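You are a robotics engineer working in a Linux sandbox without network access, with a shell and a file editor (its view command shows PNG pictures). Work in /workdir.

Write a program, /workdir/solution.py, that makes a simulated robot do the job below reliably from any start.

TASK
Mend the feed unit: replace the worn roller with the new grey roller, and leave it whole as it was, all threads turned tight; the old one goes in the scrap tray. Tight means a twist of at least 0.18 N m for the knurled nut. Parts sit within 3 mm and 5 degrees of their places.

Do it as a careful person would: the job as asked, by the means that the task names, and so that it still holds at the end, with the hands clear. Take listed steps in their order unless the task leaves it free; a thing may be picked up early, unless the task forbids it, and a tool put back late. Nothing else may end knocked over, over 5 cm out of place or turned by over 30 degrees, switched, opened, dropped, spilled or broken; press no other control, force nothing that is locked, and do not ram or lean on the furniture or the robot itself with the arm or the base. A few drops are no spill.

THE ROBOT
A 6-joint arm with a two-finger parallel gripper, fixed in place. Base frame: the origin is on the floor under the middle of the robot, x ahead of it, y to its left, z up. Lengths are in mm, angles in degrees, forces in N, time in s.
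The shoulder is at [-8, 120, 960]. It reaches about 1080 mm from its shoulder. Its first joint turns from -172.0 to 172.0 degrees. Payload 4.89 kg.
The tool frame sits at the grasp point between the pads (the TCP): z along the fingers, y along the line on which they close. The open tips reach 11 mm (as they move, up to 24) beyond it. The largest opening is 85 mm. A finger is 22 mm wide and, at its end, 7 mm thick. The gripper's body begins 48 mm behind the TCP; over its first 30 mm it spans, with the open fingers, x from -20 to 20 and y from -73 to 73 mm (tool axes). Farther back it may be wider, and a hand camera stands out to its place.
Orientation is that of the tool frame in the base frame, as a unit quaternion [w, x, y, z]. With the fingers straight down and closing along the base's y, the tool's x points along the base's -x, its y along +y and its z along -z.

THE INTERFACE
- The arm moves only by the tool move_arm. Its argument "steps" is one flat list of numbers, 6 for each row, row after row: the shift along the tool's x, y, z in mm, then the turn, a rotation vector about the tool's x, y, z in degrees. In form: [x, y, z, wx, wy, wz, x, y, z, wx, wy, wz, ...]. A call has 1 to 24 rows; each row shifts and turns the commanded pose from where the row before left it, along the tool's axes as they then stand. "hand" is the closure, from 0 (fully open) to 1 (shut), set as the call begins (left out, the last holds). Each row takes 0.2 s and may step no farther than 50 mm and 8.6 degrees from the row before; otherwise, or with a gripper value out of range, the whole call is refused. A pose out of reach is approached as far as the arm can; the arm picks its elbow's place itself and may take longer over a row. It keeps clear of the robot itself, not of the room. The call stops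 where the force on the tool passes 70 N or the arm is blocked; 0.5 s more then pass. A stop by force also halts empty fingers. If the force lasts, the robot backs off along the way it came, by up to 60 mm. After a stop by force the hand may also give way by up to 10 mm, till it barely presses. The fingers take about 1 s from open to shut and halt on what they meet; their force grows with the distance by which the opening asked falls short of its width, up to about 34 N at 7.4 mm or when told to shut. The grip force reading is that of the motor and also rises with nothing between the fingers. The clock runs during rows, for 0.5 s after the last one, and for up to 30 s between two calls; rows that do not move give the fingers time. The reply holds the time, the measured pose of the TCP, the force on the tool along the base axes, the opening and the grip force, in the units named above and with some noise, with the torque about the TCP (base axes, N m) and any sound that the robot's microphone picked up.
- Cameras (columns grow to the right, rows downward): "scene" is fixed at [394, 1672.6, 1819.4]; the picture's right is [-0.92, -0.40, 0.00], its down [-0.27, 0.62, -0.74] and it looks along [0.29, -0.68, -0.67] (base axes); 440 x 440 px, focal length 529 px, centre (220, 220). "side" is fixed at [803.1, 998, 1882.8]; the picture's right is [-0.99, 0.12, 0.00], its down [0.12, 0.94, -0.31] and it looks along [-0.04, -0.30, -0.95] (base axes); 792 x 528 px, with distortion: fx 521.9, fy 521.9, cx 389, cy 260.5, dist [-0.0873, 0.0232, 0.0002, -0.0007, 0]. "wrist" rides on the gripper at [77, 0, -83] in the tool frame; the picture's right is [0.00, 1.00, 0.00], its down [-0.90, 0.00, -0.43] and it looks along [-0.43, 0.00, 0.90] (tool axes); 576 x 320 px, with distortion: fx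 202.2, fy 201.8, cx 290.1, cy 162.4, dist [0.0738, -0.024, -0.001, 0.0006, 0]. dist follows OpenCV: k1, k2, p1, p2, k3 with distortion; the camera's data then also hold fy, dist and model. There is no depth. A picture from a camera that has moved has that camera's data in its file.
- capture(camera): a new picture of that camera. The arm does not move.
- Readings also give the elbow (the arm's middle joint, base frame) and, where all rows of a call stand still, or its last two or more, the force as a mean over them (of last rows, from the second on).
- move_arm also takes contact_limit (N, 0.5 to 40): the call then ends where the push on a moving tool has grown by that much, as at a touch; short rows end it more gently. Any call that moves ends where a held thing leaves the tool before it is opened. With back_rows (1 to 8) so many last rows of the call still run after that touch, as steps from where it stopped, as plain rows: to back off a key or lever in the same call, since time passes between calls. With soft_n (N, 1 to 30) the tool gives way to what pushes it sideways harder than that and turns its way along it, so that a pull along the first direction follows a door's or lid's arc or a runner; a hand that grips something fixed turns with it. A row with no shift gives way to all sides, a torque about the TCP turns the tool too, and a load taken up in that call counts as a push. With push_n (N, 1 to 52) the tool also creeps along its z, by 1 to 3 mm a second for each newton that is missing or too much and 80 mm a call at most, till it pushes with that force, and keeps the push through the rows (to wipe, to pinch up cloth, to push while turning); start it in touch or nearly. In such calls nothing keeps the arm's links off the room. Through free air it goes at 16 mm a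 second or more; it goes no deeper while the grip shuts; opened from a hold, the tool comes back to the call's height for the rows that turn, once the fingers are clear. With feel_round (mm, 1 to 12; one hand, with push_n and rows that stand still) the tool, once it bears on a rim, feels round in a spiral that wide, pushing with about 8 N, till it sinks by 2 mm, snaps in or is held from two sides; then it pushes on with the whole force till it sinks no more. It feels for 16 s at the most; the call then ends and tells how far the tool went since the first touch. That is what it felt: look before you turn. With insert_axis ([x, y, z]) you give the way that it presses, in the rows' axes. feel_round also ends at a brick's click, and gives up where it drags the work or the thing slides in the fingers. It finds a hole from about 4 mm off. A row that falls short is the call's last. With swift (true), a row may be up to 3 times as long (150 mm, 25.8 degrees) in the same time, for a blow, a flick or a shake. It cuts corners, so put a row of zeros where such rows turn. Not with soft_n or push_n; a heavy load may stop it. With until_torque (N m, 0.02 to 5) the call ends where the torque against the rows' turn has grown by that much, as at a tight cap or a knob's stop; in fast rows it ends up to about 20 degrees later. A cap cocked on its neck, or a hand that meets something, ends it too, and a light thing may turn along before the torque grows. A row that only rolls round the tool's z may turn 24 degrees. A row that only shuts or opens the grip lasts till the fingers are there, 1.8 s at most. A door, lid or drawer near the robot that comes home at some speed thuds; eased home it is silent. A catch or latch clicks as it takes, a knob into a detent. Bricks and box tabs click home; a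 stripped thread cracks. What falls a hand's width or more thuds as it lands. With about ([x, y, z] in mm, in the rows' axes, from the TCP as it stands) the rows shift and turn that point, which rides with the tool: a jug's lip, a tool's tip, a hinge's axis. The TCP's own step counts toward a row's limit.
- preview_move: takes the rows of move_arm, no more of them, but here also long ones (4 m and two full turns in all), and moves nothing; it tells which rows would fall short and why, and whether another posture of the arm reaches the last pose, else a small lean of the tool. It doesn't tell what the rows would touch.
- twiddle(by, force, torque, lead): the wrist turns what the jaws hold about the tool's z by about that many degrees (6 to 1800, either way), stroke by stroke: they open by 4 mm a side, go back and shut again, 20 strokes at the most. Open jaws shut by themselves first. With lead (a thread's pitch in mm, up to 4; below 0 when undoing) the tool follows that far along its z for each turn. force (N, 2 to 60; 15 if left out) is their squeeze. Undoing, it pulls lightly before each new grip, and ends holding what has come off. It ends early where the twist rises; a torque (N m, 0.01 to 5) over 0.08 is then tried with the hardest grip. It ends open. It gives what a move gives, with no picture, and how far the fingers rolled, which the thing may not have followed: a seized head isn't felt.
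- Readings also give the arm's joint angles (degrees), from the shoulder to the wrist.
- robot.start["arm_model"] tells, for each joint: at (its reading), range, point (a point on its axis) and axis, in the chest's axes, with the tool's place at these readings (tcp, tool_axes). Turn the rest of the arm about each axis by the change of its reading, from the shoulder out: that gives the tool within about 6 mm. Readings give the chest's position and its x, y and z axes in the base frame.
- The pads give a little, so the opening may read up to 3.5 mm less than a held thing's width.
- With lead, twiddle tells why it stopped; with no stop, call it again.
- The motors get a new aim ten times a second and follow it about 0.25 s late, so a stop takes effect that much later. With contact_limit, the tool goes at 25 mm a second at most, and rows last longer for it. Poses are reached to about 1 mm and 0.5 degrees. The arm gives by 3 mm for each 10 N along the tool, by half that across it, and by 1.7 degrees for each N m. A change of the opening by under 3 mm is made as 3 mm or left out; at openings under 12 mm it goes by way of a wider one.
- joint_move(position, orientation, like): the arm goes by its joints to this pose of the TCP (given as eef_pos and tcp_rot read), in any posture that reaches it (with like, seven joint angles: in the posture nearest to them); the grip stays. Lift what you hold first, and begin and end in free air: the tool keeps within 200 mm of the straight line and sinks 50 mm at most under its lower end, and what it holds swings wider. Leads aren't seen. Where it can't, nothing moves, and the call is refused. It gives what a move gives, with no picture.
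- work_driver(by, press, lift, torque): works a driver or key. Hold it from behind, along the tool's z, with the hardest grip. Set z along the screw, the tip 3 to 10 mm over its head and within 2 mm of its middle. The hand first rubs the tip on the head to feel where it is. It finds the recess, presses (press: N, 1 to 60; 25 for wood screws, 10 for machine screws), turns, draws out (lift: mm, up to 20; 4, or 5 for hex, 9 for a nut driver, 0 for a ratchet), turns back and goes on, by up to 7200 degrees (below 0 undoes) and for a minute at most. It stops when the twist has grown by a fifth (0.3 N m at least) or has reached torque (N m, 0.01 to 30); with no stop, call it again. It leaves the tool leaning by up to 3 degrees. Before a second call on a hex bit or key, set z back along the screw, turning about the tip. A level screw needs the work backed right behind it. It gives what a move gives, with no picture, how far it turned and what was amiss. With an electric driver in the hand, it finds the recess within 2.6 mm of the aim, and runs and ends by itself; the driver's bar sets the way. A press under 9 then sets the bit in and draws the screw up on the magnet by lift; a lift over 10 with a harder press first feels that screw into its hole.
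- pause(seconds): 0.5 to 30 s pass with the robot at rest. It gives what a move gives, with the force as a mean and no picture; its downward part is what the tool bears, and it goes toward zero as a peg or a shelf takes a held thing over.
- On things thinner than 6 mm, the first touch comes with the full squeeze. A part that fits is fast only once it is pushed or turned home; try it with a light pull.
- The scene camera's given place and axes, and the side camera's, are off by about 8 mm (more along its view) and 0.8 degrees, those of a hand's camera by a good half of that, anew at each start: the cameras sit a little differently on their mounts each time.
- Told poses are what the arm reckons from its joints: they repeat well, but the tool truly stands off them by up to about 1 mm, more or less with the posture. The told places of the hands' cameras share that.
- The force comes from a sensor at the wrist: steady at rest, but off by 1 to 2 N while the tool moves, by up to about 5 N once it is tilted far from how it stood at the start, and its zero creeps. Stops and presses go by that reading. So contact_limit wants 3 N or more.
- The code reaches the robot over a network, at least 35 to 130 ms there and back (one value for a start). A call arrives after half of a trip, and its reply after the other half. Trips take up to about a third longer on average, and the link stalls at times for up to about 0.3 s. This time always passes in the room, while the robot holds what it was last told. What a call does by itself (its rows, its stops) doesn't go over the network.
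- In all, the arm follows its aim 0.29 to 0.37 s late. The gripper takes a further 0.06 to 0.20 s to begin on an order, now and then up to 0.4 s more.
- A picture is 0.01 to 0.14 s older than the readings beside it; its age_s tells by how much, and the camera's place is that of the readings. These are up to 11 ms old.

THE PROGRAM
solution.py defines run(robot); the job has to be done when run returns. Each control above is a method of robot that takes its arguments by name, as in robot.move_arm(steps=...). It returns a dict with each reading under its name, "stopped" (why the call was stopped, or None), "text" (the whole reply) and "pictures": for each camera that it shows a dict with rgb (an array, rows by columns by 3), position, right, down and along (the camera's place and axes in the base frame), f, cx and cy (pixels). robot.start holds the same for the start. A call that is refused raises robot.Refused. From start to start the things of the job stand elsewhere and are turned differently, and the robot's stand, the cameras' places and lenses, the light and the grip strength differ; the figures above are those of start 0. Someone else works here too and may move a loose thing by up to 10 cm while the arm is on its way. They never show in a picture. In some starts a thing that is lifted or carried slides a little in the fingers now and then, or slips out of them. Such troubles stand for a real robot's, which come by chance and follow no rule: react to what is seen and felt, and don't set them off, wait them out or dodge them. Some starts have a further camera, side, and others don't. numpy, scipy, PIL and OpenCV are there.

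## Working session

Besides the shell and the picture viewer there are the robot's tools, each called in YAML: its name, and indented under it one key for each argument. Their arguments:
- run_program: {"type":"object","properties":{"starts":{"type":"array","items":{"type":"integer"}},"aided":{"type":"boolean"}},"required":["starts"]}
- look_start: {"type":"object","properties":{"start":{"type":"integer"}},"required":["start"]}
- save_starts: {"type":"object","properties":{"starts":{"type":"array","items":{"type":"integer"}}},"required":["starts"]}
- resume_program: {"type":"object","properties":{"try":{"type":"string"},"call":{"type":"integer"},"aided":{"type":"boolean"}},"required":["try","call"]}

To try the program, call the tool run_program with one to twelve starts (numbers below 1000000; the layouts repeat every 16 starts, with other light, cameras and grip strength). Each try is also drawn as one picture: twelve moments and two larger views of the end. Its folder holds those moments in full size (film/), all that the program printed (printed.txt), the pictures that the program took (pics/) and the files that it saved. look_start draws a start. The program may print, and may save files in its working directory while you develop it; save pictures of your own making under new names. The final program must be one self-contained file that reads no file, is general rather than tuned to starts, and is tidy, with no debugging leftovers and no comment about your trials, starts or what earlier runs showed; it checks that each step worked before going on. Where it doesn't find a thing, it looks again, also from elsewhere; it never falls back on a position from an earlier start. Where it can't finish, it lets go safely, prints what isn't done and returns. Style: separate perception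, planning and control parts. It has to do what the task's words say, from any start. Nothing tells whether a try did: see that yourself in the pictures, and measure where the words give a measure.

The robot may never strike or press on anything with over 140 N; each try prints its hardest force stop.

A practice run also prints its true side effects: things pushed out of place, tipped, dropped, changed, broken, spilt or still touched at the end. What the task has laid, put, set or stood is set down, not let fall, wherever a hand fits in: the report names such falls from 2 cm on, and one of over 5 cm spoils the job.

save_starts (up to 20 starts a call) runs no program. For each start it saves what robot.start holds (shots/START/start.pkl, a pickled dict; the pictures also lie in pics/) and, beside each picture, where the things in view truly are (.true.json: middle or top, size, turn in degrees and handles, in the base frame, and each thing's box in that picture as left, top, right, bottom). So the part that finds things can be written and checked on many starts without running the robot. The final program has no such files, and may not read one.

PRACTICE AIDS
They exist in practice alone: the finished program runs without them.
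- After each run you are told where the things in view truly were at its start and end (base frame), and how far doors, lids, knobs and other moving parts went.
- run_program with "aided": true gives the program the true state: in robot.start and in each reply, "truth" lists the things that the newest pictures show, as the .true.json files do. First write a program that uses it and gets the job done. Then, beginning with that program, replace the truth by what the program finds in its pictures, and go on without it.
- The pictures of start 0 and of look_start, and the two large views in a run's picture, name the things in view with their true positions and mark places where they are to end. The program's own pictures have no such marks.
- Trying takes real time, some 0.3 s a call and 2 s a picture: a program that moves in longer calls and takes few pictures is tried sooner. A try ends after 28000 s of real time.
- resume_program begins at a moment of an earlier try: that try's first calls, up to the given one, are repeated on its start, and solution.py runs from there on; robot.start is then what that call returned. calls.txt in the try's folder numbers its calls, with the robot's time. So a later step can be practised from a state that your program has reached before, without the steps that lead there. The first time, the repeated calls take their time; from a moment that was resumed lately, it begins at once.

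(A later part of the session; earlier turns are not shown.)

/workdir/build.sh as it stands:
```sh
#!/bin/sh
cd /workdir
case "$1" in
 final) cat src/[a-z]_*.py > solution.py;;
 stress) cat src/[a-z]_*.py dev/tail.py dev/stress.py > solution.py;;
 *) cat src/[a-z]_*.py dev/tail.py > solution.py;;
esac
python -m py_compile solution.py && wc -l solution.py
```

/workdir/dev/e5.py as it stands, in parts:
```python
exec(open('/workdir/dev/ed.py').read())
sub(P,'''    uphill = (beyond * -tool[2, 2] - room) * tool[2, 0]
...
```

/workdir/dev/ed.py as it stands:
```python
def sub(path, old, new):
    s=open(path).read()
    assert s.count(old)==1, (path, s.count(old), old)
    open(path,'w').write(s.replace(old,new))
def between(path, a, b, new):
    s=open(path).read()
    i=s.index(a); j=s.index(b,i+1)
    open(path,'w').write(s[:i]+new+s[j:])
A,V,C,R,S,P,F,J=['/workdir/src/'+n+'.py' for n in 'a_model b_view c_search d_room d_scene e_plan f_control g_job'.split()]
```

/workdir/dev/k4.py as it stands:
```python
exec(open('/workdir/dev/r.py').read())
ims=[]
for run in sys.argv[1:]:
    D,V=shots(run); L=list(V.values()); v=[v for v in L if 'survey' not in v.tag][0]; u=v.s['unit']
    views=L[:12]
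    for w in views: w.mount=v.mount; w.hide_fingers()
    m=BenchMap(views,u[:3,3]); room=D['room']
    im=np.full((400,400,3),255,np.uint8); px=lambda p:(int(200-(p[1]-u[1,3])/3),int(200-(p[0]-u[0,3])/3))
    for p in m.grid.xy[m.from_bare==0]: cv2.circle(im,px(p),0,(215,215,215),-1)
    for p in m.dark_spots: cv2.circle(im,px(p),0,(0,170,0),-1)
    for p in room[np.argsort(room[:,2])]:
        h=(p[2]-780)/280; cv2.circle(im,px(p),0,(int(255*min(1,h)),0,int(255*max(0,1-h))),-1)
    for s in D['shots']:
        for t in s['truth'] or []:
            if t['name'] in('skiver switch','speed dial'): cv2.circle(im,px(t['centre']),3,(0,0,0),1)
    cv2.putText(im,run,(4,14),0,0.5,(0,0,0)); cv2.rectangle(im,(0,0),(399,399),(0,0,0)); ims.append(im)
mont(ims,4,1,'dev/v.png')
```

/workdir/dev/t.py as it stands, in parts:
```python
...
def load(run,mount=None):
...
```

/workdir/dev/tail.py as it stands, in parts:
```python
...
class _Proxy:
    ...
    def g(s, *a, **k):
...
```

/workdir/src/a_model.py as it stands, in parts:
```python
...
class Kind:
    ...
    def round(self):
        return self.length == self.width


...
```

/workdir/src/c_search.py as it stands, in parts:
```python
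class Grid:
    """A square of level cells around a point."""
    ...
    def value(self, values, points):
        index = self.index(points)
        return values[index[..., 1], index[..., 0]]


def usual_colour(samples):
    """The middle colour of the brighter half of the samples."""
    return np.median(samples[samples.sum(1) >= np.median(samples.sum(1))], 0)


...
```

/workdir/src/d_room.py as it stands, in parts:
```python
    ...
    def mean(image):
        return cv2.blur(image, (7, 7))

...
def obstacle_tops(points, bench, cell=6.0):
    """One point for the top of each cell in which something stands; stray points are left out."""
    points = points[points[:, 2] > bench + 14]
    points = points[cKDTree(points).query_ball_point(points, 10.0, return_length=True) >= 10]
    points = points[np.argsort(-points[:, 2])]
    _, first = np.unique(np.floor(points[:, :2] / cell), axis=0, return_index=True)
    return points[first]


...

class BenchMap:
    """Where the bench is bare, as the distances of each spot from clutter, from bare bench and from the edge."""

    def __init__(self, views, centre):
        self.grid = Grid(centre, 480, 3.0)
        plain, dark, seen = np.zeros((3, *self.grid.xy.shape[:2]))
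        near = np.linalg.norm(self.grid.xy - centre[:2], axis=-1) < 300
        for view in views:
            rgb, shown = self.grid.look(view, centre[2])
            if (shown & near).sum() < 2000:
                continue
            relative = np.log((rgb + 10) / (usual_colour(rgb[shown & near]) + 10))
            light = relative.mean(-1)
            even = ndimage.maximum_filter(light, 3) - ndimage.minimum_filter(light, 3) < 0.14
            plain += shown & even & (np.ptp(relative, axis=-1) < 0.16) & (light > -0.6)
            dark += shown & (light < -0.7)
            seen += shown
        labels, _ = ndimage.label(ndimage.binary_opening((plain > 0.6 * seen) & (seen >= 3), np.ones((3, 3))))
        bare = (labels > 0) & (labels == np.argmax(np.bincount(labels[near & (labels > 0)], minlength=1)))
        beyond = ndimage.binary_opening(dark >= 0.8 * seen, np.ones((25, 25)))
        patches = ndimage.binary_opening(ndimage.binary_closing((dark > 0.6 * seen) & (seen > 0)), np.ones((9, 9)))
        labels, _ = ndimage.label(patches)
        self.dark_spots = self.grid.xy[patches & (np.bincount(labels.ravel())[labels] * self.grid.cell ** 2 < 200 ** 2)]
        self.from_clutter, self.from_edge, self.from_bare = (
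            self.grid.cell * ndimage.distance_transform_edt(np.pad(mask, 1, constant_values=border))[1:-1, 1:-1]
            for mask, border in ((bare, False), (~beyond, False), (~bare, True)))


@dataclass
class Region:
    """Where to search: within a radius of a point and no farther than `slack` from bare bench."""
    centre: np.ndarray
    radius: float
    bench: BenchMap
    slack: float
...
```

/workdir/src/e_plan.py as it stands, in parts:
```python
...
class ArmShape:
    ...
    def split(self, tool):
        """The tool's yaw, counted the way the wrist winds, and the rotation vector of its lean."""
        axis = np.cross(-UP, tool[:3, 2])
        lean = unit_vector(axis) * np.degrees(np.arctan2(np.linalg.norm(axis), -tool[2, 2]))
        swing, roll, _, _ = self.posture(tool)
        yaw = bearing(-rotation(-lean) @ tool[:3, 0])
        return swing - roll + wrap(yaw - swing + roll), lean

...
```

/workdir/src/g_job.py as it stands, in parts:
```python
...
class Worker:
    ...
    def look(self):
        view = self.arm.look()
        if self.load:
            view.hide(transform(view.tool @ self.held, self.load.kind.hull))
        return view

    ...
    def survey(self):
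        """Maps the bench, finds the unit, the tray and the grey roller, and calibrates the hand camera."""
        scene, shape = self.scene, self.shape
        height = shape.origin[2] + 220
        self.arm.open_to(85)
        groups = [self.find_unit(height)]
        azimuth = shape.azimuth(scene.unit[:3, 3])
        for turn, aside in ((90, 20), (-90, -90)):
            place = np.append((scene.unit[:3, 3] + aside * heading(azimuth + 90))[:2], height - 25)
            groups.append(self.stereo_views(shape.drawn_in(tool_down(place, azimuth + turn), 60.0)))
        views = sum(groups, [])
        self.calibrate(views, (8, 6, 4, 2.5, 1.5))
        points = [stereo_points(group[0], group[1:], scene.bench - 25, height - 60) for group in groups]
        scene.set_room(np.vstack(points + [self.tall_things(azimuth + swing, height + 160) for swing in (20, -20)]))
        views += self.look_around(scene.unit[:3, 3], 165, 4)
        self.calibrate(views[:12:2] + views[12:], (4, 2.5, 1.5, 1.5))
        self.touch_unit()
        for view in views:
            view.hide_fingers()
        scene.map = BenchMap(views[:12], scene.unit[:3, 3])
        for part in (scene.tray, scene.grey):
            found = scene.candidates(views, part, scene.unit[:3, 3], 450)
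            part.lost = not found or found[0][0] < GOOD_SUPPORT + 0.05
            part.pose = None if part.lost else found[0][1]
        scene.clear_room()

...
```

View /workdir/dev/v.png

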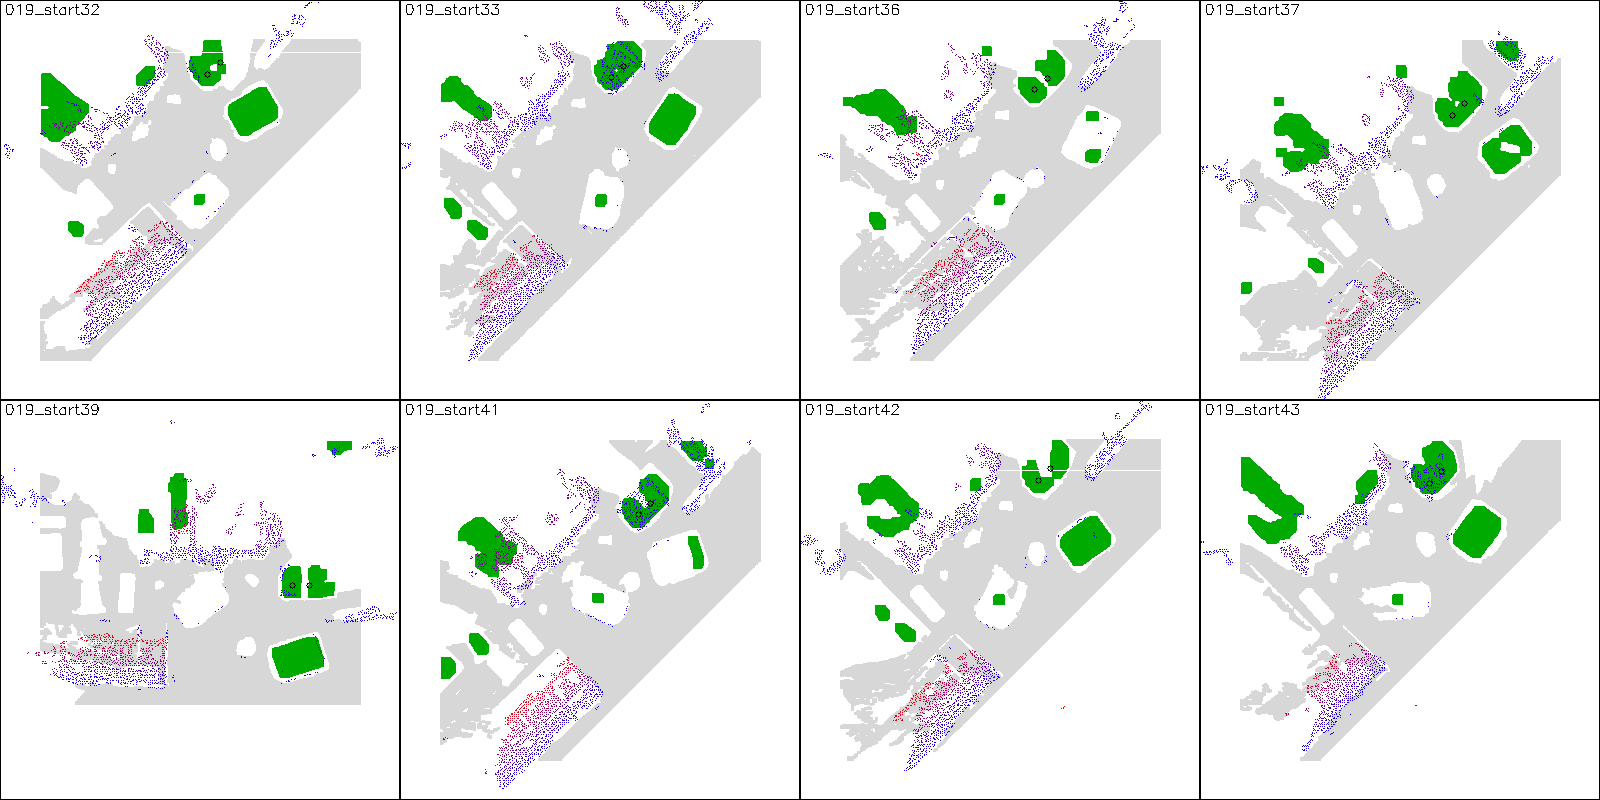

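```bash
cd /workdir && python - <<'E'
exec(open('dev/ed.py').read())
between(R,'''class BenchMap:''','''@dataclass
class Region''','''class BenchMap:
    """Where the bench is bare, as the distances of each spot from clutter, from bare bench and from the edge.

    `black_things` are points over the black things on it, which are too dark to be measured.
    """

    def __init__(self, views, centre):
        self.grid = Grid(centre, 480, 3.0)
        plain, dark, black, seen = np.zeros((4, *self.grid.xy.shape[:2]))
        near = np.linalg.norm(self.grid.xy - centre[:2], axis=-1) < 300
        for view in views:
            rgb, shown = self.grid.look(view, centre[2])
            if (shown & near).sum() < 2000:
                continue
            relative = np.log((rgb + 10) / (usual_colour(rgb[shown & near]) + 10))
            light, tint = relative.mean(-1), np.ptp(relative, axis=-1)
            even = ndimage.maximum_filter(light, 3) - ndimage.minimum_filter(light, 3) < 0.14
            plain += shown & even & (tint < 0.16) & (light > -0.6)
            dark += shown & (light < -0.7)
            black += shown & (light < -0.7) & (tint < 0.35)
            seen += shown
        labels, _ = ndimage.label(ndimage.binary_opening((plain > 0.6 * seen) & (seen >= 3), np.ones((3, 3))))
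        bare = (labels > 0) & (labels == np.argmax(np.bincount(labels[near & (labels > 0)], minlength=1)))
        beyond = ndimage.binary_opening(dark >= 0.8 * seen, np.ones((25, 25)))
        self.from_clutter, self.from_edge, self.from_bare = (
            self.grid.cell * ndimage.distance_transform_edt(np.pad(mask, 1, constant_values=border))[1:-1, 1:-1]
            for mask, border in ((bare, False), (~beyond, False), (~bare, True)))
        black = ndimage.binary_closing(black > 0.6 * seen, np.ones((5, 5)))
        labels, _ = ndimage.label(ndimage.binary_opening(black, np.ones((9, 9))))
        small = np.bincount(labels.ravel()) * self.grid.cell ** 2 < 150 ** 2
        self.black_things = np.insert(self.grid.xy[small[labels]], 2, centre[2] + 55, axis=1)


''')
sub(J,'''        scene.map = BenchMap(views[:12], scene.unit[:3, 3])
''','''        scene.map = BenchMap(views[:12], scene.unit[:3, 3])
        scene.room = np.vstack([scene.room, scene.map.black_things])
''')
E
sed -i 's/m.dark_spots/m.black_things/' dev/k4.py; python dev/k4.py 019_start32 019_start33 019_start36 019_start37 019_start39 019_start41 019_start42 019_start43 017_start34 017_start38 017_start46 016_start47
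```

```text
(no output)
```

View /workdir/dev/v.png

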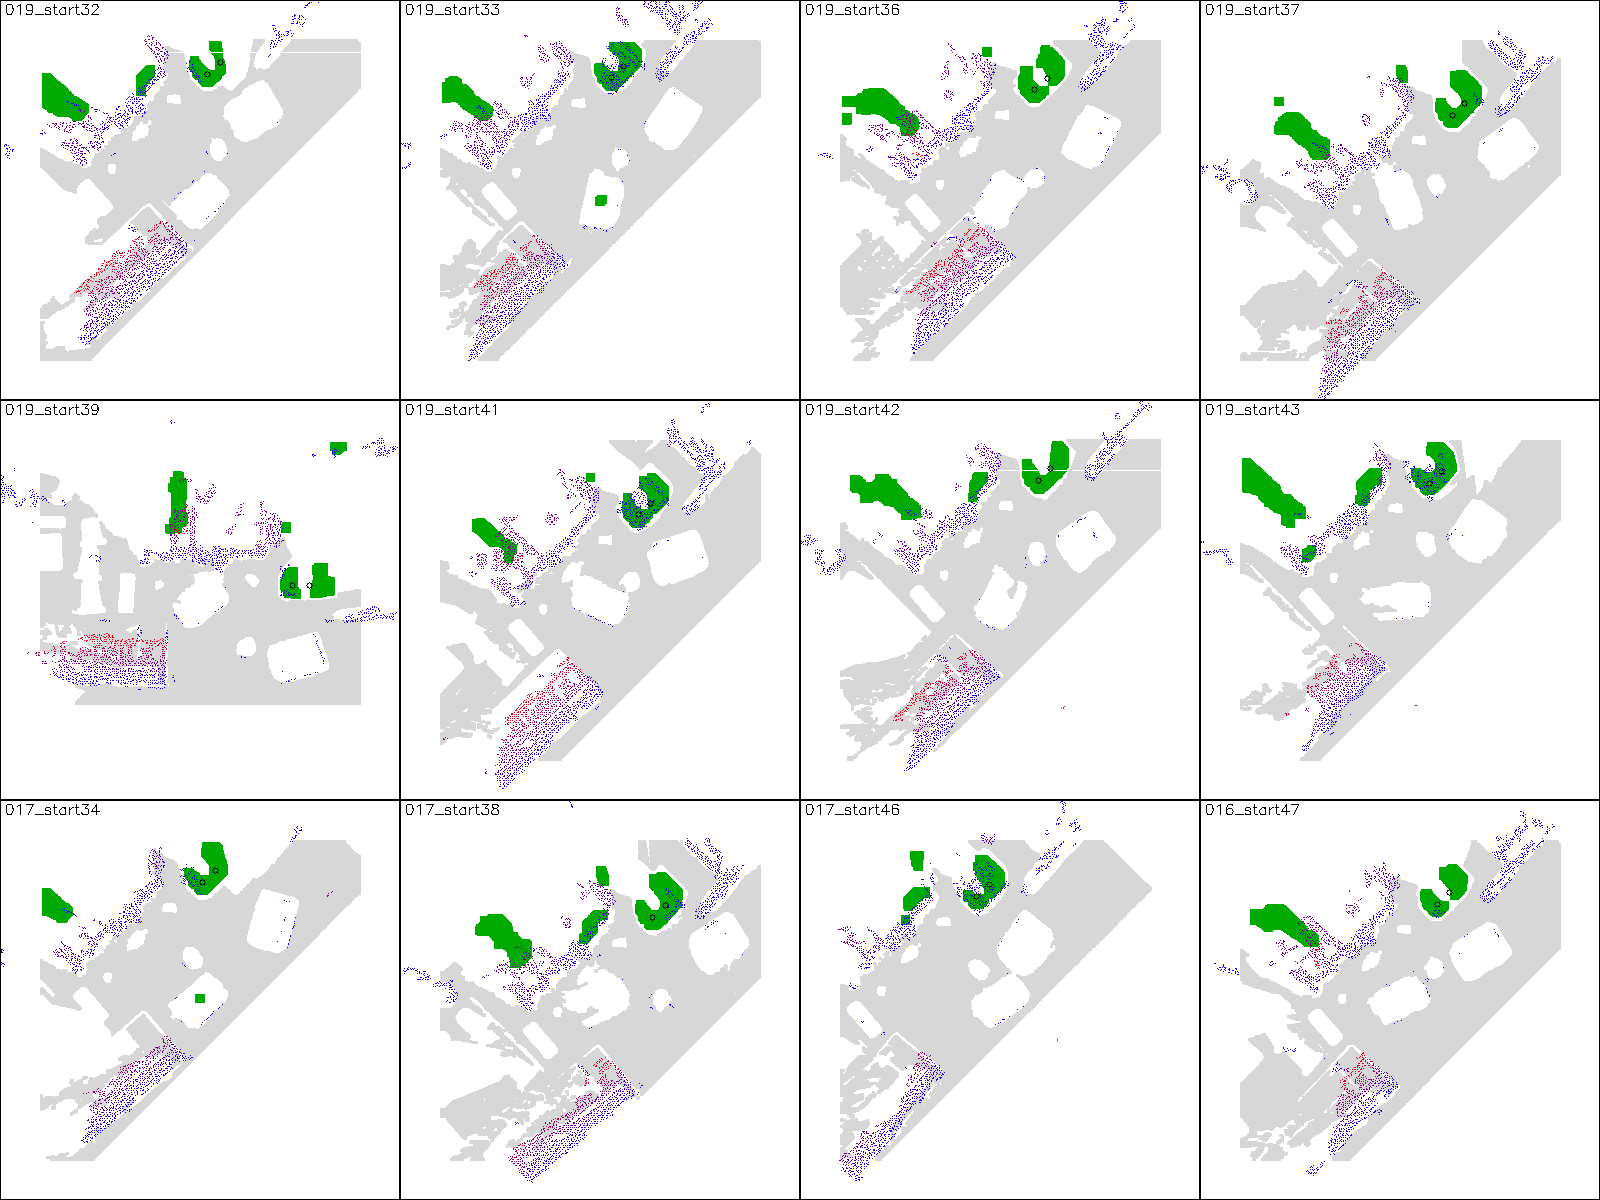

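```bash
cd /workdir && cat > dev/k5.py <<'E'
exec(open('/workdir/dev/r.py').read())
for f in sorted(glob.glob('/workdir/runs/01[5-9]*/dev.pkl')):
    D=pickle.load(open(f,'rb')); r=D['room']; m=D['map']; g=Grid(m['xy'][0]+480,480,3.0); u=[s['unit'] for s in D['shots'] if s['unit'] is not None][14]
    n=cKDTree(r).query_ball_point(r,25.0,return_length=True); off=(g.value(m['e'],r)==0)&(np.abs(r[:,:2]-u[:2,3]).max(1)<470)&(r[:,2]>860)&(np.linalg.norm(r[:,:2]-[60,0],axis=1)<np.linalg.norm(u[:2,3]-[60,0]))&(g.value(m['b'],r)>40)
    tall=r[:,2]>905
    print(f.split('/')[3],'stray',r[off][:2].round().tolist(),n[off].tolist(),'tall',tall.sum(),'lose',(tall&(n<7)).sum())
E
python dev/k5.py | grep -v "stray \[\] \[\] tall [0-9]* lose [0-9]$"
```

```text
016_start35 stray [] [] tall 447 lose 10
016_start41 stray [] [] tall 828 lose 14
017_start46 stray [[526.0, 330.0, 1018.0], [527.0, 330.0, 1018.0]] [3, 3, 3] tall 77 lose 3
019_start41 stray [] [] tall 924 lose 24
019_start42 stray [[311.0, 392.0, 1160.0], [310.0, 397.0, 1156.0]] [4, 4, 4, 4] tall 553 lose 4
019_start43 stray [[360.0, 540.0, 959.0], [361.0, 541.0, 959.0]] [2, 2] tall 350 lose 17
```

```bash
cd /workdir && python - <<'E'
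exec(open('dev/ed.py').read())
sub(R,'''    _, first = np.unique(np.floor(points[:, :2] / cell), axis=0, return_index=True)
    return points[first]
''','''    tops = points[np.unique(np.floor(points[:, :2] / cell), axis=0, return_index=True)[1]]
    return tops[cKDTree(tops).query_ball_point(tops, 35.0, return_length=True) >= 7]
''')
s=open('dev/undef.py').read(); print(s[:1500])
E
./build.sh stress; grep -n "plan_strokes\|plan_draw" src/*.py dev/tail.py
```

```text
import ast,builtins,sys,re
src=open(sys.argv[1]).read(); t=ast.parse(src)
import symtable
top=symtable.symtable(src,'s','exec'); G={s.get_name() for s in top.get_symbols() if s.is_assigned() or s.is_imported() or s.is_namespace()}
def walk(tb):
    for s in tb.get_symbols():
        if s.is_global() and s.get_name() not in G and not hasattr(builtins,s.get_name()): print('undefined',s.get_name(),'in',tb.get_name())
        if tb.get_type()=='function' and s.is_local() and s.get_name() in G: print('shadows',s.get_name(),'in',tb.get_name())
        if tb.get_type()=='function' and s.is_local() and not s.is_referenced() and s.get_name() not in('_','self','.0') and not any(s.get_name() in [x.get_name() for x in c.get_symbols()] for c in tb.get_children()): print('unused local',s.get_name(),'in',tb.get_name())
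    for c in tb.get_children(): walk(c)
walk(top)
names=[n.name for n in ast.walk(t) if isinstance(n,(ast.FunctionDef,ast.ClassDef))]+list(G)
for n in set(names):
    if len(re.findall(r'\b'+n+r'\b',src))<2 and not n.startswith('__'): print('unused',n)
for i,l in enumerate(src.split('\n'),1):
    if len(l)>120: print('long',i,len(l))

2384 solution.py
src/e_plan.py:283:def plan_strokes(terrain, position):
src/e_plan.py:397:                cost += sum(plan_strokes(terrain, grip[:3, 3] + shift)[0] for grip in grips)
src/g_job.py:387:            _, self.strokes = plan_strokes(self.terrain(nut), place)
src/g_job.py:480:            _, self.strokes = plan_strokes(self.terrain(), grip_at(NUT, scene.seat(part), 0)[:3, 3])
```

run_program:
  starts: [32,34,36,37,40,41,45,47]
  aided: true

```text
start 32: the program ran to its end; ended at 947 s after 553 calls; force stops 0; side effects: none; picture: runs/020_start32/film.png
truly, at the start (base frame, mm): feed unit middle [581.0, 523.0, 831.0], turned -49.0 degrees; drive gear middle [581.0, 523.0, 807.0], turned -49.0 degrees; grey roller middle [726.0, 470.0, 800.0], turned 150.0 degrees; bridge plate middle [581.0, 523.0, 869.0], turned -49.0 degrees; knurled nut middle [547.0, 563.0, 881.0], turned -49.0 degrees; knurled nut middle [615.0, 484.0, 881.0], turned -49.0 degrees; worn roller middle [581.0, 523.0, 832.0], turned -49.0 degrees; scrap top [837.0, 369.0, 784.0], turned -60.0 degrees; feed unit leaflet middle [359.0, 768.0, 913.0], turned -47.0 degrees
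truly, at the end (base frame, mm): feed unit middle [583.0, 522.0, 831.0], turned -50.0 degrees; drive gear middle [583.0, 522.0, 807.0], turned -50.0 degrees; grey roller middle [583.0, 522.0, 832.0], turned 159.0 degrees; bridge plate middle [583.0, 522.0, 869.0], turned -51.0 degrees; knurled nut middle [549.0, 562.0, 881.0], turned -151.0 degrees; knurled nut middle [616.0, 482.0, 881.0], turned -41.0 degrees; worn roller middle [839.0, 370.0, 804.0], turned 16.0 degrees; scrap top [837.0, 369.0, 784.0], turned -60.0 degrees; scrap tray middle [837.0, 369.0, 794.0], turned -60.0 degrees; skiver switch middle [958.0, 501.0, 831.0], turned to 9.0 degrees (shut 9.0, open -9.0); speed dial middle [993.0, 464.0, 834.0], turned to -45.0 degrees (shut -45.0, open 45.0); chestnut leather offcut middle [884.0, 601.0, 781.0], turned -95.0 degrees; burnishing wheel middle [1158.0, 440.0, 875.0], turned to 0.0 degrees (shut 0.0, open 360.0); bench brush middle [1090.0, 280.0, 798.0], turned -45.0 degrees; burnisher switch middle [1163.0, 314.0, 817.0], turned to 9.0 degrees (shut 9.0, open -9.0); hand wheel middle [1039.0, 658.0, 846.0], turned to 0.0 degrees (shut 0.0, open 360.0)
truly, parts that move: foot lift lever turns from 0 (shut) to 60 (open) degrees: -0 at the start, -0 to -0 on the way, -0 at the end; brown leather turns from 0 (shut) to 80 (open) degrees: 0.6 at the start, 0.6 to 0.6 on the way, 0.6 at the end; thickness dial turns from -60 (shut) to 120 (open) degrees: 0 at the start, 0 to 0 on the way, 0 at the end; presser foot slides from 0 (shut) to 8 (open) mm: 0.4 at the start, 0.4 to 0.4 on the way, 0.4 at the end; small knurled knob turns from -180 (shut) to 180 (open) degrees: 0 at the start, 0 to 0 on the way, 0 at the end; skiver switch turns from 9 (shut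) to -9 (open) degrees: 9 at the start, 9 to 9 on the way, 9 at the end; spindle feed knob turns from -180 (shut) to 180 (open) degrees: 0 at the start, 0 to 0 on the way, 0 at the end; wide knurled knob turns from -180 (shut) to 180 (open) degrees: 0 at the start, 0 to 0 on the way, 0 at the end
Trying again: dropped on purpose
Trying again: dropped on purpose
Done: the grey roller is in, both nuts are tight and the worn roller is in the tray.
sim 947 real 1017 cpu 62 calls 553

start 34: the program ran to its end; ended at 470 s after 200 calls; force stops 0; side effects: fu nut2 on the floor; picture: runs/020_start34/film.png
truly, at the start (base frame, mm): feed unit middle [606.0, 581.0, 831.0], turned -48.0 degrees; drive gear middle [606.0, 581.0, 807.0], turned -48.0 degrees; grey roller middle [727.0, 600.0, 800.0], turned 108.0 degrees; bridge plate middle [606.0, 581.0, 869.0], turned -48.0 degrees; knurled nut middle [571.0, 619.0, 881.0], turned -48.0 degrees; knurled nut middle [641.0, 542.0, 881.0], turned -48.0 degrees; worn roller middle [606.0, 581.0, 832.0], turned -48.0 degrees; scrap top [833.0, 364.0, 784.0], turned -15.0 degrees
truly, at the end (base frame, mm): feed unit middle [606.0, 581.0, 831.0], turned -48.0 degrees; drive gear middle [606.0, 581.0, 807.0], turned -48.0 degrees; grey roller middle [727.0, 600.0, 800.0], turned 108.0 degrees; bridge plate middle [606.0, 581.0, 869.0], turned -48.0 degrees; knurled nut middle [571.0, 619.0, 881.0], turned -48.0 degrees; knurled nut middle [-1755.0, 658.0, 7.0], turned -136.0 degrees; worn roller middle [606.0, 581.0, 832.0], turned -48.0 degrees; scrap top [833.0, 364.0, 784.0], turned -15.0 degrees; scrap tray middle [833.0, 364.0, 794.0], turned -15.0 degrees; bench brush middle [1090.0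, 350.0, 798.0], turned -45.0 degrees; burnisher switch middle [1163.0, 385.0, 817.0], turned to 9.0 degrees (shut 9.0, open -9.0); speed dial middle [993.0, 535.0, 834.0], turned to -45.0 degrees (shut -45.0, open 45.0)
truly, parts that move: foot lift lever turns from 0 (shut) to 60 (open) degrees: -0 at the start, -0 to -0 on the way, -0 at the end; spindle feed knob turns from -180 (shut) to 180 (open) degrees: 0 at the start, 0 to 0 on the way, 0 at the end; wide knurled knob turns from -180 (shut) to 180 (open) degrees: 0 at the start, 0 to 0 on the way, 0 at the end; small knurled knob turns from -180 (shut) to 180 (open) degrees: 0 at the start, 0 to 0 on the way, 0 at the end; skiver switch turns from 9 (shut) to -9 (open) degrees: 9 at the start, 9 to 9 on the way, 9 at the end; speed dial turns from -45 (shut) to 45 (open) degrees: -45 at the start, -45 to -45 on the way, -45 at the end; brown leather turns from 0 (shut) to 80 (open) degrees: 0.6 at the start, 0.6 to 0.6 on the way, 0.6 at the end; hand wheel turns from 0 (shut) to 360 (open) degrees: 0 at the start, 0 to 0 on the way, 0 at the end
Trying again: dropped on purpose
Stopped, since the knurled nut was not found. Not done: the worn roller is not in the tray; a grey roller is not fitted; a knurled nut is not fitted.
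sim 470 real 545 cpu 175 calls 200

start 36: the program ran to its end; ended at 1164 s after 679 calls; force stops 0; side effects: none; picture: runs/020_start36/film.png
truly, at the start (base frame, mm): feed unit middle [593.0, 500.0, 831.0], turned -31.0 degrees; drive gear middle [593.0, 500.0, 807.0], turned -31.0 degrees; grey roller middle [656.0, 396.0, 800.0], turned 123.0 degrees; bridge plate middle [593.0, 500.0, 869.0], turned -31.0 degrees; knurled nut middle [548.0, 527.0, 881.0], turned -31.0 degrees; knurled nut middle [637.0, 473.0, 881.0], turned -31.0 degrees; worn roller middle [593.0, 500.0, 832.0], turned -31.0 degrees; scrap top [775.0, 231.0, 784.0], turned -26.0 degrees; feed unit leaflet middle [339.0, 680.0, 913.0], turned -46.0 degrees; tan leather offcut middle [640.0, 682.0, 781.0], turned -15.0 degrees; chestnut trial strip middle [555.0, 732.0, 781.0], turned -49.0 degrees; foot lift lever middle [754.0, 764.0, 1037.0], turned to -0.0 degrees (shut 0.0, open 60.0); brown leather middle [713.0, 742.0, 879.0], turned to 0.6 degrees (shut 0.0, open 80.0); brown leather middle [450.0, 772.0, 784.0], turned to -0.0 degrees (shut 0.0, open 80.0)
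truly, at the end (base frame, mm): feed unit middle [595.0, 499.0, 831.0], turned -25.0 degrees; drive gear middle [595.0, 499.0, 807.0], turned -25.0 degrees; grey roller middle [595.0, 499.0, 832.0], turned 180.0 degrees; brass bush middle [595.0, 499.0, 858.0], turned -39.0 degrees; bridge plate middle [595.0, 499.0, 869.0], turned -25.0 degrees; knurled nut middle [548.0, 521.0, 881.0], turned 173.0 degrees; knurled nut middle [642.0, 477.0, 881.0], turned -136.0 degrees; worn roller middle [776.0, 231.0, 804.0], turned -75.0 degrees; scrap top [775.0, 231.0, 784.0], turned -26.0 degrees; scrap tray middle [775.0, 231.0, 794.0], turned -26.0 degrees; speed dial middle [957.0, 358.0, 834.0], turned to -45.0 degrees (shut -45.0, open 45.0); skiver switch middle [923.0, 395.0, 831.0], turned to 9.0 degrees (shut 9.0, open -9.0); chestnut leather offcut middle [848.0, 495.0, 781.0], turned -95.0 degrees; bench brush middle [1055.0, 174.0, 798.0], turned -45.0 degrees; burnishing wheel middle [1123.0, 334.0, 875.0], turned to 0.0 degrees (shut 0.0, open 360.0); burnisher switch middle [1128.0, 208.0, 817.0], turned to 9.0 degrees (shut 9.0, open -9.0)
truly, parts that move: foot lift lever turns from 0 (shut) to 60 (open) degrees: -0 at the start, -0 to -0 on the way, -0 at the end; brown leather turns from 0 (shut) to 80 (open) degrees: 0.6 at the start, 0.6 to 0.6 on the way, 0.6 at the end; brown leather turns from 0 (shut) to 80 (open) degrees: -0 at the start, -0 to -0 on the way, -0 at the end; thickness dial turns from -60 (shut) to 120 (open) degrees: 0 at the start, 0 to 0 on the way, 0 at the end; presser foot slides from 0 (shut) to 8 (open) mm: 0.4 at the start, 0.4 to 0.4 on the way, 0.4 at the end; small knurled knob turns from -180 (shut) to 180 (open) degrees: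 0 at the start, 0 to 0 on the way, 0 at the end; brown leather turns from 0 (shut) to 80 (open) degrees: -0.5 at the start, -0.5 to -0.5 on the way, -0.5 at the end; brown leather turns from 0 (shut) to 80 (open) degrees: 0.6 at the start, 0.6 to 0.6 on the way, 0.6 at the end
Trying again: dropped on purpose
Trying again: dropped on purpose
Trying again: dropped on purpose
Done: the grey roller is in, both nuts are tight and the worn roller is in the tray.
sim 1164 real 1233 cpu 120 calls 679

start 37: the program ran to its end; ended at 1020 s after 580 calls; force stops 0; side effects: none; picture: runs/020_start37/film.png
truly, at the start (base frame, mm): feed unit middle [633.0, 657.0, 831.0], turned 20.0 degrees; drive gear middle [633.0, 657.0, 807.0], turned 20.0 degrees; grey roller middle [674.0, 548.0, 800.0], turned 126.0 degrees; bridge plate middle [633.0, 657.0, 869.0], turned 20.0 degrees; knurled nut middle [584.0, 639.0, 881.0], turned 20.0 degrees; knurled nut middle [681.0, 675.0, 881.0], turned 20.0 degrees; worn roller middle [633.0, 657.0, 832.0], turned 20.0 degrees; scrap top [774.0, 342.0, 784.0], turned -54.0 degrees
truly, at the end (base frame, mm): feed unit middle [630.0, 657.0, 831.0], turned 23.0 degrees; drive gear middle [630.0, 657.0, 807.0], turned 23.0 degrees; grey roller middle [631.0, 657.0, 832.0], turned -163.0 degrees; bridge plate middle [630.0, 656.0, 869.0], turned 23.0 degrees; knurled nut middle [583.0, 636.0, 881.0], turned 36.0 degrees; knurled nut middle [678.0, 677.0, 881.0], turned 165.0 degrees; worn roller middle [774.0, 342.0, 804.0], turned 30.0 degrees; scrap top [774.0, 342.0, 784.0], turned -54.0 degrees; scrap tray middle [774.0, 342.0, 794.0], turned -54.0 degrees; speed dial middle [922.0, 464.0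, 834.0], turned to -45.0 degrees (shut -45.0, open 45.0); skiver switch middle [887.0, 501.0, 831.0], turned to 9.0 degrees (shut 9.0, open -9.0); chestnut leather offcut middle [813.0, 601.0, 781.0], turned -95.0 degrees; bench brush middle [1020.0, 280.0, 798.0], turned -45.0 degrees; burnishing wheel middle [1087.0, 440.0, 875.0], turned to 0.0 degrees (shut 0.0, open 360.0); burnisher switch middle [1092.0, 314.0, 817.0], turned to 9.0 degrees (shut 9.0, open -9.0); hand wheel middle [969.0, 658.0, 846.0], turned to 0.0 degrees (shut 0.0, open 360.0)
truly, parts that move: foot lift lever turns from 0 (shut) to 60 (open) degrees: -0 at the start, -0 to -0 on the way, -0 at the end; brown leather turns from 0 (shut) to 80 (open) degrees: 0.6 at the start, -0 to 0.6 on the way, 0.6 at the end; thickness dial turns from -60 (shut) to 120 (open) degrees: 0 at the start, 0 to 0 on the way, 0 at the end; presser foot slides from 0 (shut) to 8 (open) mm: 0.4 at the start, 0.4 to 0.4 on the way, 0.4 at the end; small knurled knob turns from -180 (shut) to 180 (open) degrees: 0 at the start, 0 to 0 on the way, 0 at the end; wide knurled knob turns from -180 (shut) to 180 (open) degrees: 0 at the start, 0 to 0 on the way, 0 at the end; spindle feed knob turns from -180 (shut) to 180 (open) degrees: 0 at the start, 0 to 0 on the way, 0 at the end; brown leather turns from 0 (shut) to 80 (open) degrees: 0.6 at the start, 0.6 to 0.6 on the way, 0.6 at the end
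Trying again: dropped on purpose
Trying again: dropped on purpose
Trying again: dropped on purpose
Trying again: dropped on purpose
Trying again: the knurled nut is not where it was
Done: the grey roller is in, both nuts are tight and the worn roller is in the tray.
sim 1020 real 1059 cpu 64 calls 580

start 40: the program ran to its end; ended at 817 s after 464 calls; force stops 0; side effects: none; picture: runs/020_start40/film.png
truly, at the start (base frame, mm): feed unit middle [675.0, 608.0, 831.0], turned 31.0 degrees; drive gear middle [675.0, 608.0, 807.0], turned 31.0 degrees; grey roller middle [722.0, 509.0, 800.0], turned 136.0 degrees; brass bush middle [675.0, 608.0, 858.0], turned 32.0 degrees; bridge plate middle [675.0, 608.0, 869.0], turned 31.0 degrees; knurled nut middle [631.0, 581.0, 881.0], turned 32.0 degrees; knurled nut middle [719.0, 635.0, 881.0], turned 32.0 degrees; worn roller middle [675.0, 608.0, 832.0], turned 32.0 degrees; scrap top [815.0, 303.0, 784.0], turned -63.0 degrees
truly, at the end (base frame, mm): feed unit middle [662.0, 587.0, 831.0], turned 34.0 degrees; drive gear middle [663.0, 587.0, 807.0], turned 34.0 degrees; grey roller middle [662.0, 587.0, 832.0], turned 90.0 degrees; brass bush middle [662.0, 587.0, 858.0], turned -25.0 degrees; bridge plate middle [745.0, 556.0, 792.0], turned 35.0 degrees; knurled nut middle [554.0, 491.0, 787.0], turned -153.0 degrees; knurled nut middle [661.0, 443.0, 787.0], turned -151.0 degrees; worn roller middle [815.0, 302.0, 804.0], turned 31.0 degrees; scrap top [815.0, 303.0, 784.0], turned -63.0 degrees; foot lift lever middle [753.0, 835.0, 1037.0], turned to -0.0 degrees (shut 0.0, open 60.0); feed unit leaflet middle [347.0, 723.0, 913.0], turned -47.0 degrees
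truly, parts that move: foot lift lever turns from 0 (shut) to 60 (open) degrees: -0 at the start, -0 to -0 on the way, -0 at the end; brown leather turns from 0 (shut) to 80 (open) degrees: 0.6 at the start, 0.6 to 0.6 on the way, 0.6 at the end; thickness dial turns from -60 (shut) to 120 (open) degrees: 0 at the start, 0 to 0 on the way, 0 at the end; presser foot slides from 0 (shut) to 8 (open) mm: 0.4 at the start, 0.4 to 0.4 on the way, 0.4 at the end; small knurled knob turns from -180 (shut) to 180 (open) degrees: 0 at the start, 0 to 0 on the way, 0 at the end; spindle feed knob turns from -180 (shut) to 180 (open) degrees: 0 at the start, 0 to 0 on the way, 0 at the end; wide knurled knob turns from -180 (shut) to 180 (open) degrees: 0 at the start, 0 to 0 on the way, 0 at the end; brown leather turns from 0 (shut) to 80 (open) degrees: 0.6 at the start, 0.6 to 0.6 on the way, 0.6 at the end
Trying again: dropped on purpose
Trying again: dropped on purpose
Stopped, since the bridge plate was not found. Not done: a bridge plate is not fitted; a knurled nut is not fitted.
sim 817 real 787 cpu 74 calls 464

start 41: the program ran to its end; ended at 1073 s after 584 calls; force stops 0; side effects: none; picture: runs/020_start41/film.png
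truly, at the start (base frame, mm): feed unit middle [702.0, 474.0, 831.0], turned -115.0 degrees; drive gear middle [702.0, 474.0, 807.0], turned -115.0 degrees; grey roller middle [753.0, 381.0, 800.0], turned 131.0 degrees; brass bush middle [702.0, 474.0, 858.0], turned -115.0 degrees; bridge plate middle [702.0, 474.0, 869.0], turned -115.0 degrees; knurled nut middle [724.0, 521.0, 881.0], turned -115.0 degrees; knurled nut middle [680.0, 427.0, 881.0], turned -115.0 degrees; worn roller middle [702.0, 474.0, 832.0], turned -115.0 degrees; scrap top [822.0, 244.0, 784.0], turned -71.0 degrees; feed unit leaflet middle [342.0, 684.0, 913.0], turned -46.0 degrees
truly, at the end (base frame, mm): feed unit middle [702.0, 474.0, 831.0], turned -115.0 degrees; drive gear middle [702.0, 474.0, 807.0], turned -115.0 degrees; grey roller middle [702.0, 474.0, 832.0], turned 76.0 degrees; brass bush middle [702.0, 474.0, 858.0], turned 35.0 degrees; bridge plate middle [702.0, 474.0, 869.0], turned -116.0 degrees; knurled nut middle [724.0, 521.0, 881.0], turned -168.0 degrees; knurled nut middle [680.0, 427.0, 881.0], turned -102.0 degrees; worn roller middle [813.0, 259.0, 804.0], turned -140.0 degrees; scrap top [822.0, 244.0, 784.0], turned -71.0 degrees; scrap tray middle [822.0, 244.0, 794.0], turned -71.0 degrees; skiver switch middle [958.0, 360.0, 831.0], turned to 9.0 degrees (shut 9.0, open -9.0); speed dial middle [993.0, 322.0, 834.0], turned to -45.0 degrees (shut -45.0, open 45.0); chestnut leather offcut middle [884.0, 460.0, 781.0], turned -95.0 degrees; burnishing wheel middle [1158.0, 299.0, 875.0], turned to 0.0 degrees (shut 0.0, open 360.0); bench brush middle [1090.0, 138.0, 798.0], turned -45.0 degrees; spindle feed knob middle [857.0, 567.0, 808.0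], turned to 0.0 degrees (shut -180.0, open 180.0)
truly, parts that move: foot lift lever turns from 0 (shut) to 60 (open) degrees: -0 at the start, -0 to -0 on the way, -0 at the end; thickness dial turns from -60 (shut) to 120 (open) degrees: 0 at the start, 0 to 0 on the way, 0 at the end; brown leather turns from 0 (shut) to 80 (open) degrees: 0.6 at the start, 0.6 to 0.6 on the way, 0.6 at the end; presser foot slides from 0 (shut) to 8 (open) mm: 0.4 at the start, 0.4 to 0.4 on the way, 0.4 at the end; small knurled knob turns from -180 (shut) to 180 (open) degrees: 0 at the start, 0 to 0 on the way, 0 at the end; brown leather turns from 0 (shut) to 80 (open) degrees: -0.5 at the start, -0.5 to -0.5 on the way, -0.5 at the end; wide knurled knob turns from -180 (shut) to 180 (open) degrees: 0 at the start, 0 to 0 on the way, 0 at the end; brown leather turns from 0 (shut) to 80 (open) degrees: 0.6 at the start, -0 to 0.6 on the way, 0.6 at the end
Trying again: dropped on purpose
Trying again: dropped on purpose
Trying again: dropped on purpose
Trying again: dropped on purpose
Done: the grey roller is in, both nuts are tight and the worn roller is in the tray.
sim 1072 real 1114 cpu 102 calls 584

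start 45: the program ran to its end; ended at 512 s after 212 calls; force stops 0; side effects: fu nut2 on the floor; picture: runs/020_start45/film.png
truly, at the start (base frame, mm): feed unit middle [633.0, 651.0, 831.0], turned -2.0 degrees; drive gear middle [633.0, 651.0, 807.0], turned -2.0 degrees; grey roller middle [704.0, 507.0, 800.0], turned 158.0 degrees; bridge plate middle [633.0, 651.0, 869.0], turned -2.0 degrees; knurled nut middle [581.0, 653.0, 881.0], turned -2.0 degrees; knurled nut middle [685.0, 649.0, 881.0], turned -2.0 degrees; worn roller middle [633.0, 651.0, 832.0], turned -2.0 degrees; scrap top [758.0, 357.0, 784.0], turned -70.0 degrees
truly, at the end (base frame, mm): feed unit middle [625.0, 646.0, 831.0], turned -1.0 degrees; drive gear middle [625.0, 646.0, 807.0], turned -1.0 degrees; grey roller middle [704.0, 507.0, 800.0], turned 158.0 degrees; brass bush middle [625.0, 646.0, 858.0], turned -2.0 degrees; bridge plate middle [625.0, 646.0, 869.0], turned -1.0 degrees; knurled nut middle [573.0, 647.0, 881.0], turned -1.0 degrees; knurled nut middle [1007.0, -465.0, 7.0], turned 113.0 degrees; worn roller middle [625.0, 646.0, 832.0], turned -2.0 degrees; scrap top [758.0, 357.0, 784.0], turned -70.0 degrees; chestnut trial strip middle [520.0, 838.0, 781.0], turned -49.0 degrees; brown leather middle [415.0, 878.0, 784.0], turned to -0.0 degrees (shut 0.0, open 80.0); tan leather pocket middle [435.0, 902.0, 784.0], turned -41.0 degrees; roller tilt knob middle [626.0, 871.0, 829.0], turned to 0.0 degrees (shut -180.0, open 180.0); brown leather middle [678.0, 848.0, 879.0], turned to 0.6 degrees (shut 0.0, open 80.0); tan leather offcut middle [605.0, 788.0, 781.0], turned -15.0 degrees; brown leather middle [454.0,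 924.0, 784.0], turned to -0.0 degrees (shut 0.0, open 80.0)
truly, parts that move: foot lift lever turns from 0 (shut) to 60 (open) degrees: -0 at the start, -0 to -0 on the way, -0 at the end; brown leather turns from 0 (shut) to 80 (open) degrees: 0.6 at the start, 0.6 to 0.6 on the way, 0.6 at the end; thickness dial turns from -60 (shut) to 120 (open) degrees: 0 at the start, 0 to 0 on the way, 0 at the end; presser foot slides from 0 (shut) to 8 (open) mm: 0.4 at the start, 0.4 to 0.4 on the way, 0.4 at the end; small knurled knob turns from -180 (shut) to 180 (open) degrees: 0 at the start, 0 to 0 on the way, 0 at the end; wide knurled knob turns from -180 (shut) to 180 (open) degrees: 0 at the start, 0 to 0 on the way, 0 at the end; spindle feed knob turns from -180 (shut) to 180 (open) degrees: 0 at the start, 0 to 0 on the way, 0 at the end; brown leather turns from 0 (shut) to 80 (open) degrees: 0.6 at the start, 0.6 to 0.6 on the way, 0.6 at the end
Trying again: dropped on purpose
Stopped, since the knurled nut was not found. Not done: the worn roller is not in the tray; a grey roller is not fitted; a knurled nut is not fitted.
sim 512 real 607 cpu 188 calls 212

start 47: the program ran to its end; ended at 1086 s after 609 calls; force stops 0; side effects: none; picture: runs/020_start47/film.png
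truly, at the start (base frame, mm): feed unit middle [635.0, 507.0, 831.0], turned -63.0 degrees; drive gear middle [635.0, 507.0, 807.0], turned -63.0 degrees; grey roller middle [725.0, 405.0, 800.0], turned 130.0 degrees; brass bush middle [635.0, 507.0, 858.0], turned -63.0 degrees; bridge plate middle [635.0, 507.0, 869.0], turned -63.0 degrees; knurled nut middle [611.0, 553.0, 881.0], turned -63.0 degrees; knurled nut middle [658.0, 461.0, 881.0], turned -63.0 degrees; worn roller middle [635.0, 507.0, 832.0], turned -63.0 degrees; scrap top [772.0, 271.0, 784.0], turned -58.0 degrees
truly, at the end (base frame, mm): feed unit middle [635.0, 507.0, 831.0], turned -63.0 degrees; drive gear middle [635.0, 507.0, 807.0], turned -63.0 degrees; grey roller middle [635.0, 507.0, 832.0], turned 117.0 degrees; bridge plate middle [635.0, 507.0, 869.0], turned -63.0 degrees; knurled nut middle [611.0, 553.0, 881.0], turned -10.0 degrees; knurled nut middle [658.0, 461.0, 881.0], turned 139.0 degrees; worn roller middle [771.0, 270.0, 804.0], turned -164.0 degrees; scrap top [772.0, 271.0, 784.0], turned -58.0 degrees; scrap tray middle [772.0, 271.0, 794.0], turned -58.0 degrees; skiver switch middle [922.0, 395.0, 831.0], turned to 9.0 degrees (shut 9.0, open -9.0); speed dial middle [957.0, 358.0, 834.0], turned to -45.0 degrees (shut -45.0, open 45.0); chestnut leather offcut middle [848.0, 495.0, 781.0], turned -95.0 degrees; bench brush middle [1055.0, 174.0, 798.0], turned -45.0 degrees; burnishing wheel middle [1122.0, 334.0, 875.0], turned to 0.0 degrees (shut 0.0, open 360.0); spindle feed knob middle [822.0, 603.0, 808.0], turned to 0.0 degrees (shut -180.0, open 180.0); hand wheel middle [1004.0, 552.0, 846.0], turned to 0.0 degrees (shut 0.0, open 360.0)
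truly, parts that move: foot lift lever turns from 0 (shut) to 60 (open) degrees: -0 at the start, -0 to -0 on the way, -0 at the end; thickness dial turns from -60 (shut) to 120 (open) degrees: 0 at the start, 0 to 0 on the way, 0 at the end; brown leather turns from 0 (shut) to 80 (open) degrees: 0.6 at the start, 0.6 to 0.6 on the way, 0.6 at the end; presser foot slides from 0 (shut) to 8 (open) mm: 0.4 at the start, 0.4 to 0.4 on the way, 0.4 at the end; small knurled knob turns from -180 (shut) to 180 (open) degrees: 0 at the start, 0 to 0 on the way, 0 at the end; brown leather turns from 0 (shut) to 80 (open) degrees: -0.5 at the start, -0.5 to -0.5 on the way, -0.5 at the end; brown leather turns from 0 (shut) to 80 (open) degrees: 0.6 at the start, -0 to 0.6 on the way, 0.6 at the end; wide knurled knob turns from -180 (shut) to 180 (open) degrees: 0 at the start, 0 to 0 on the way, 0 at the end
Trying again: dropped on purpose
Trying again: dropped on purpose
Trying again: dropped on purpose
Trying again: dropped on purpose
Trying again: the fingers met something on the way down
Trying again: the knurled nut is not where it was
Done: the grey roller is in, both nuts are tight and the worn roller is in the tray.
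sim 1086 real 1124 cpu 82 calls 609
```

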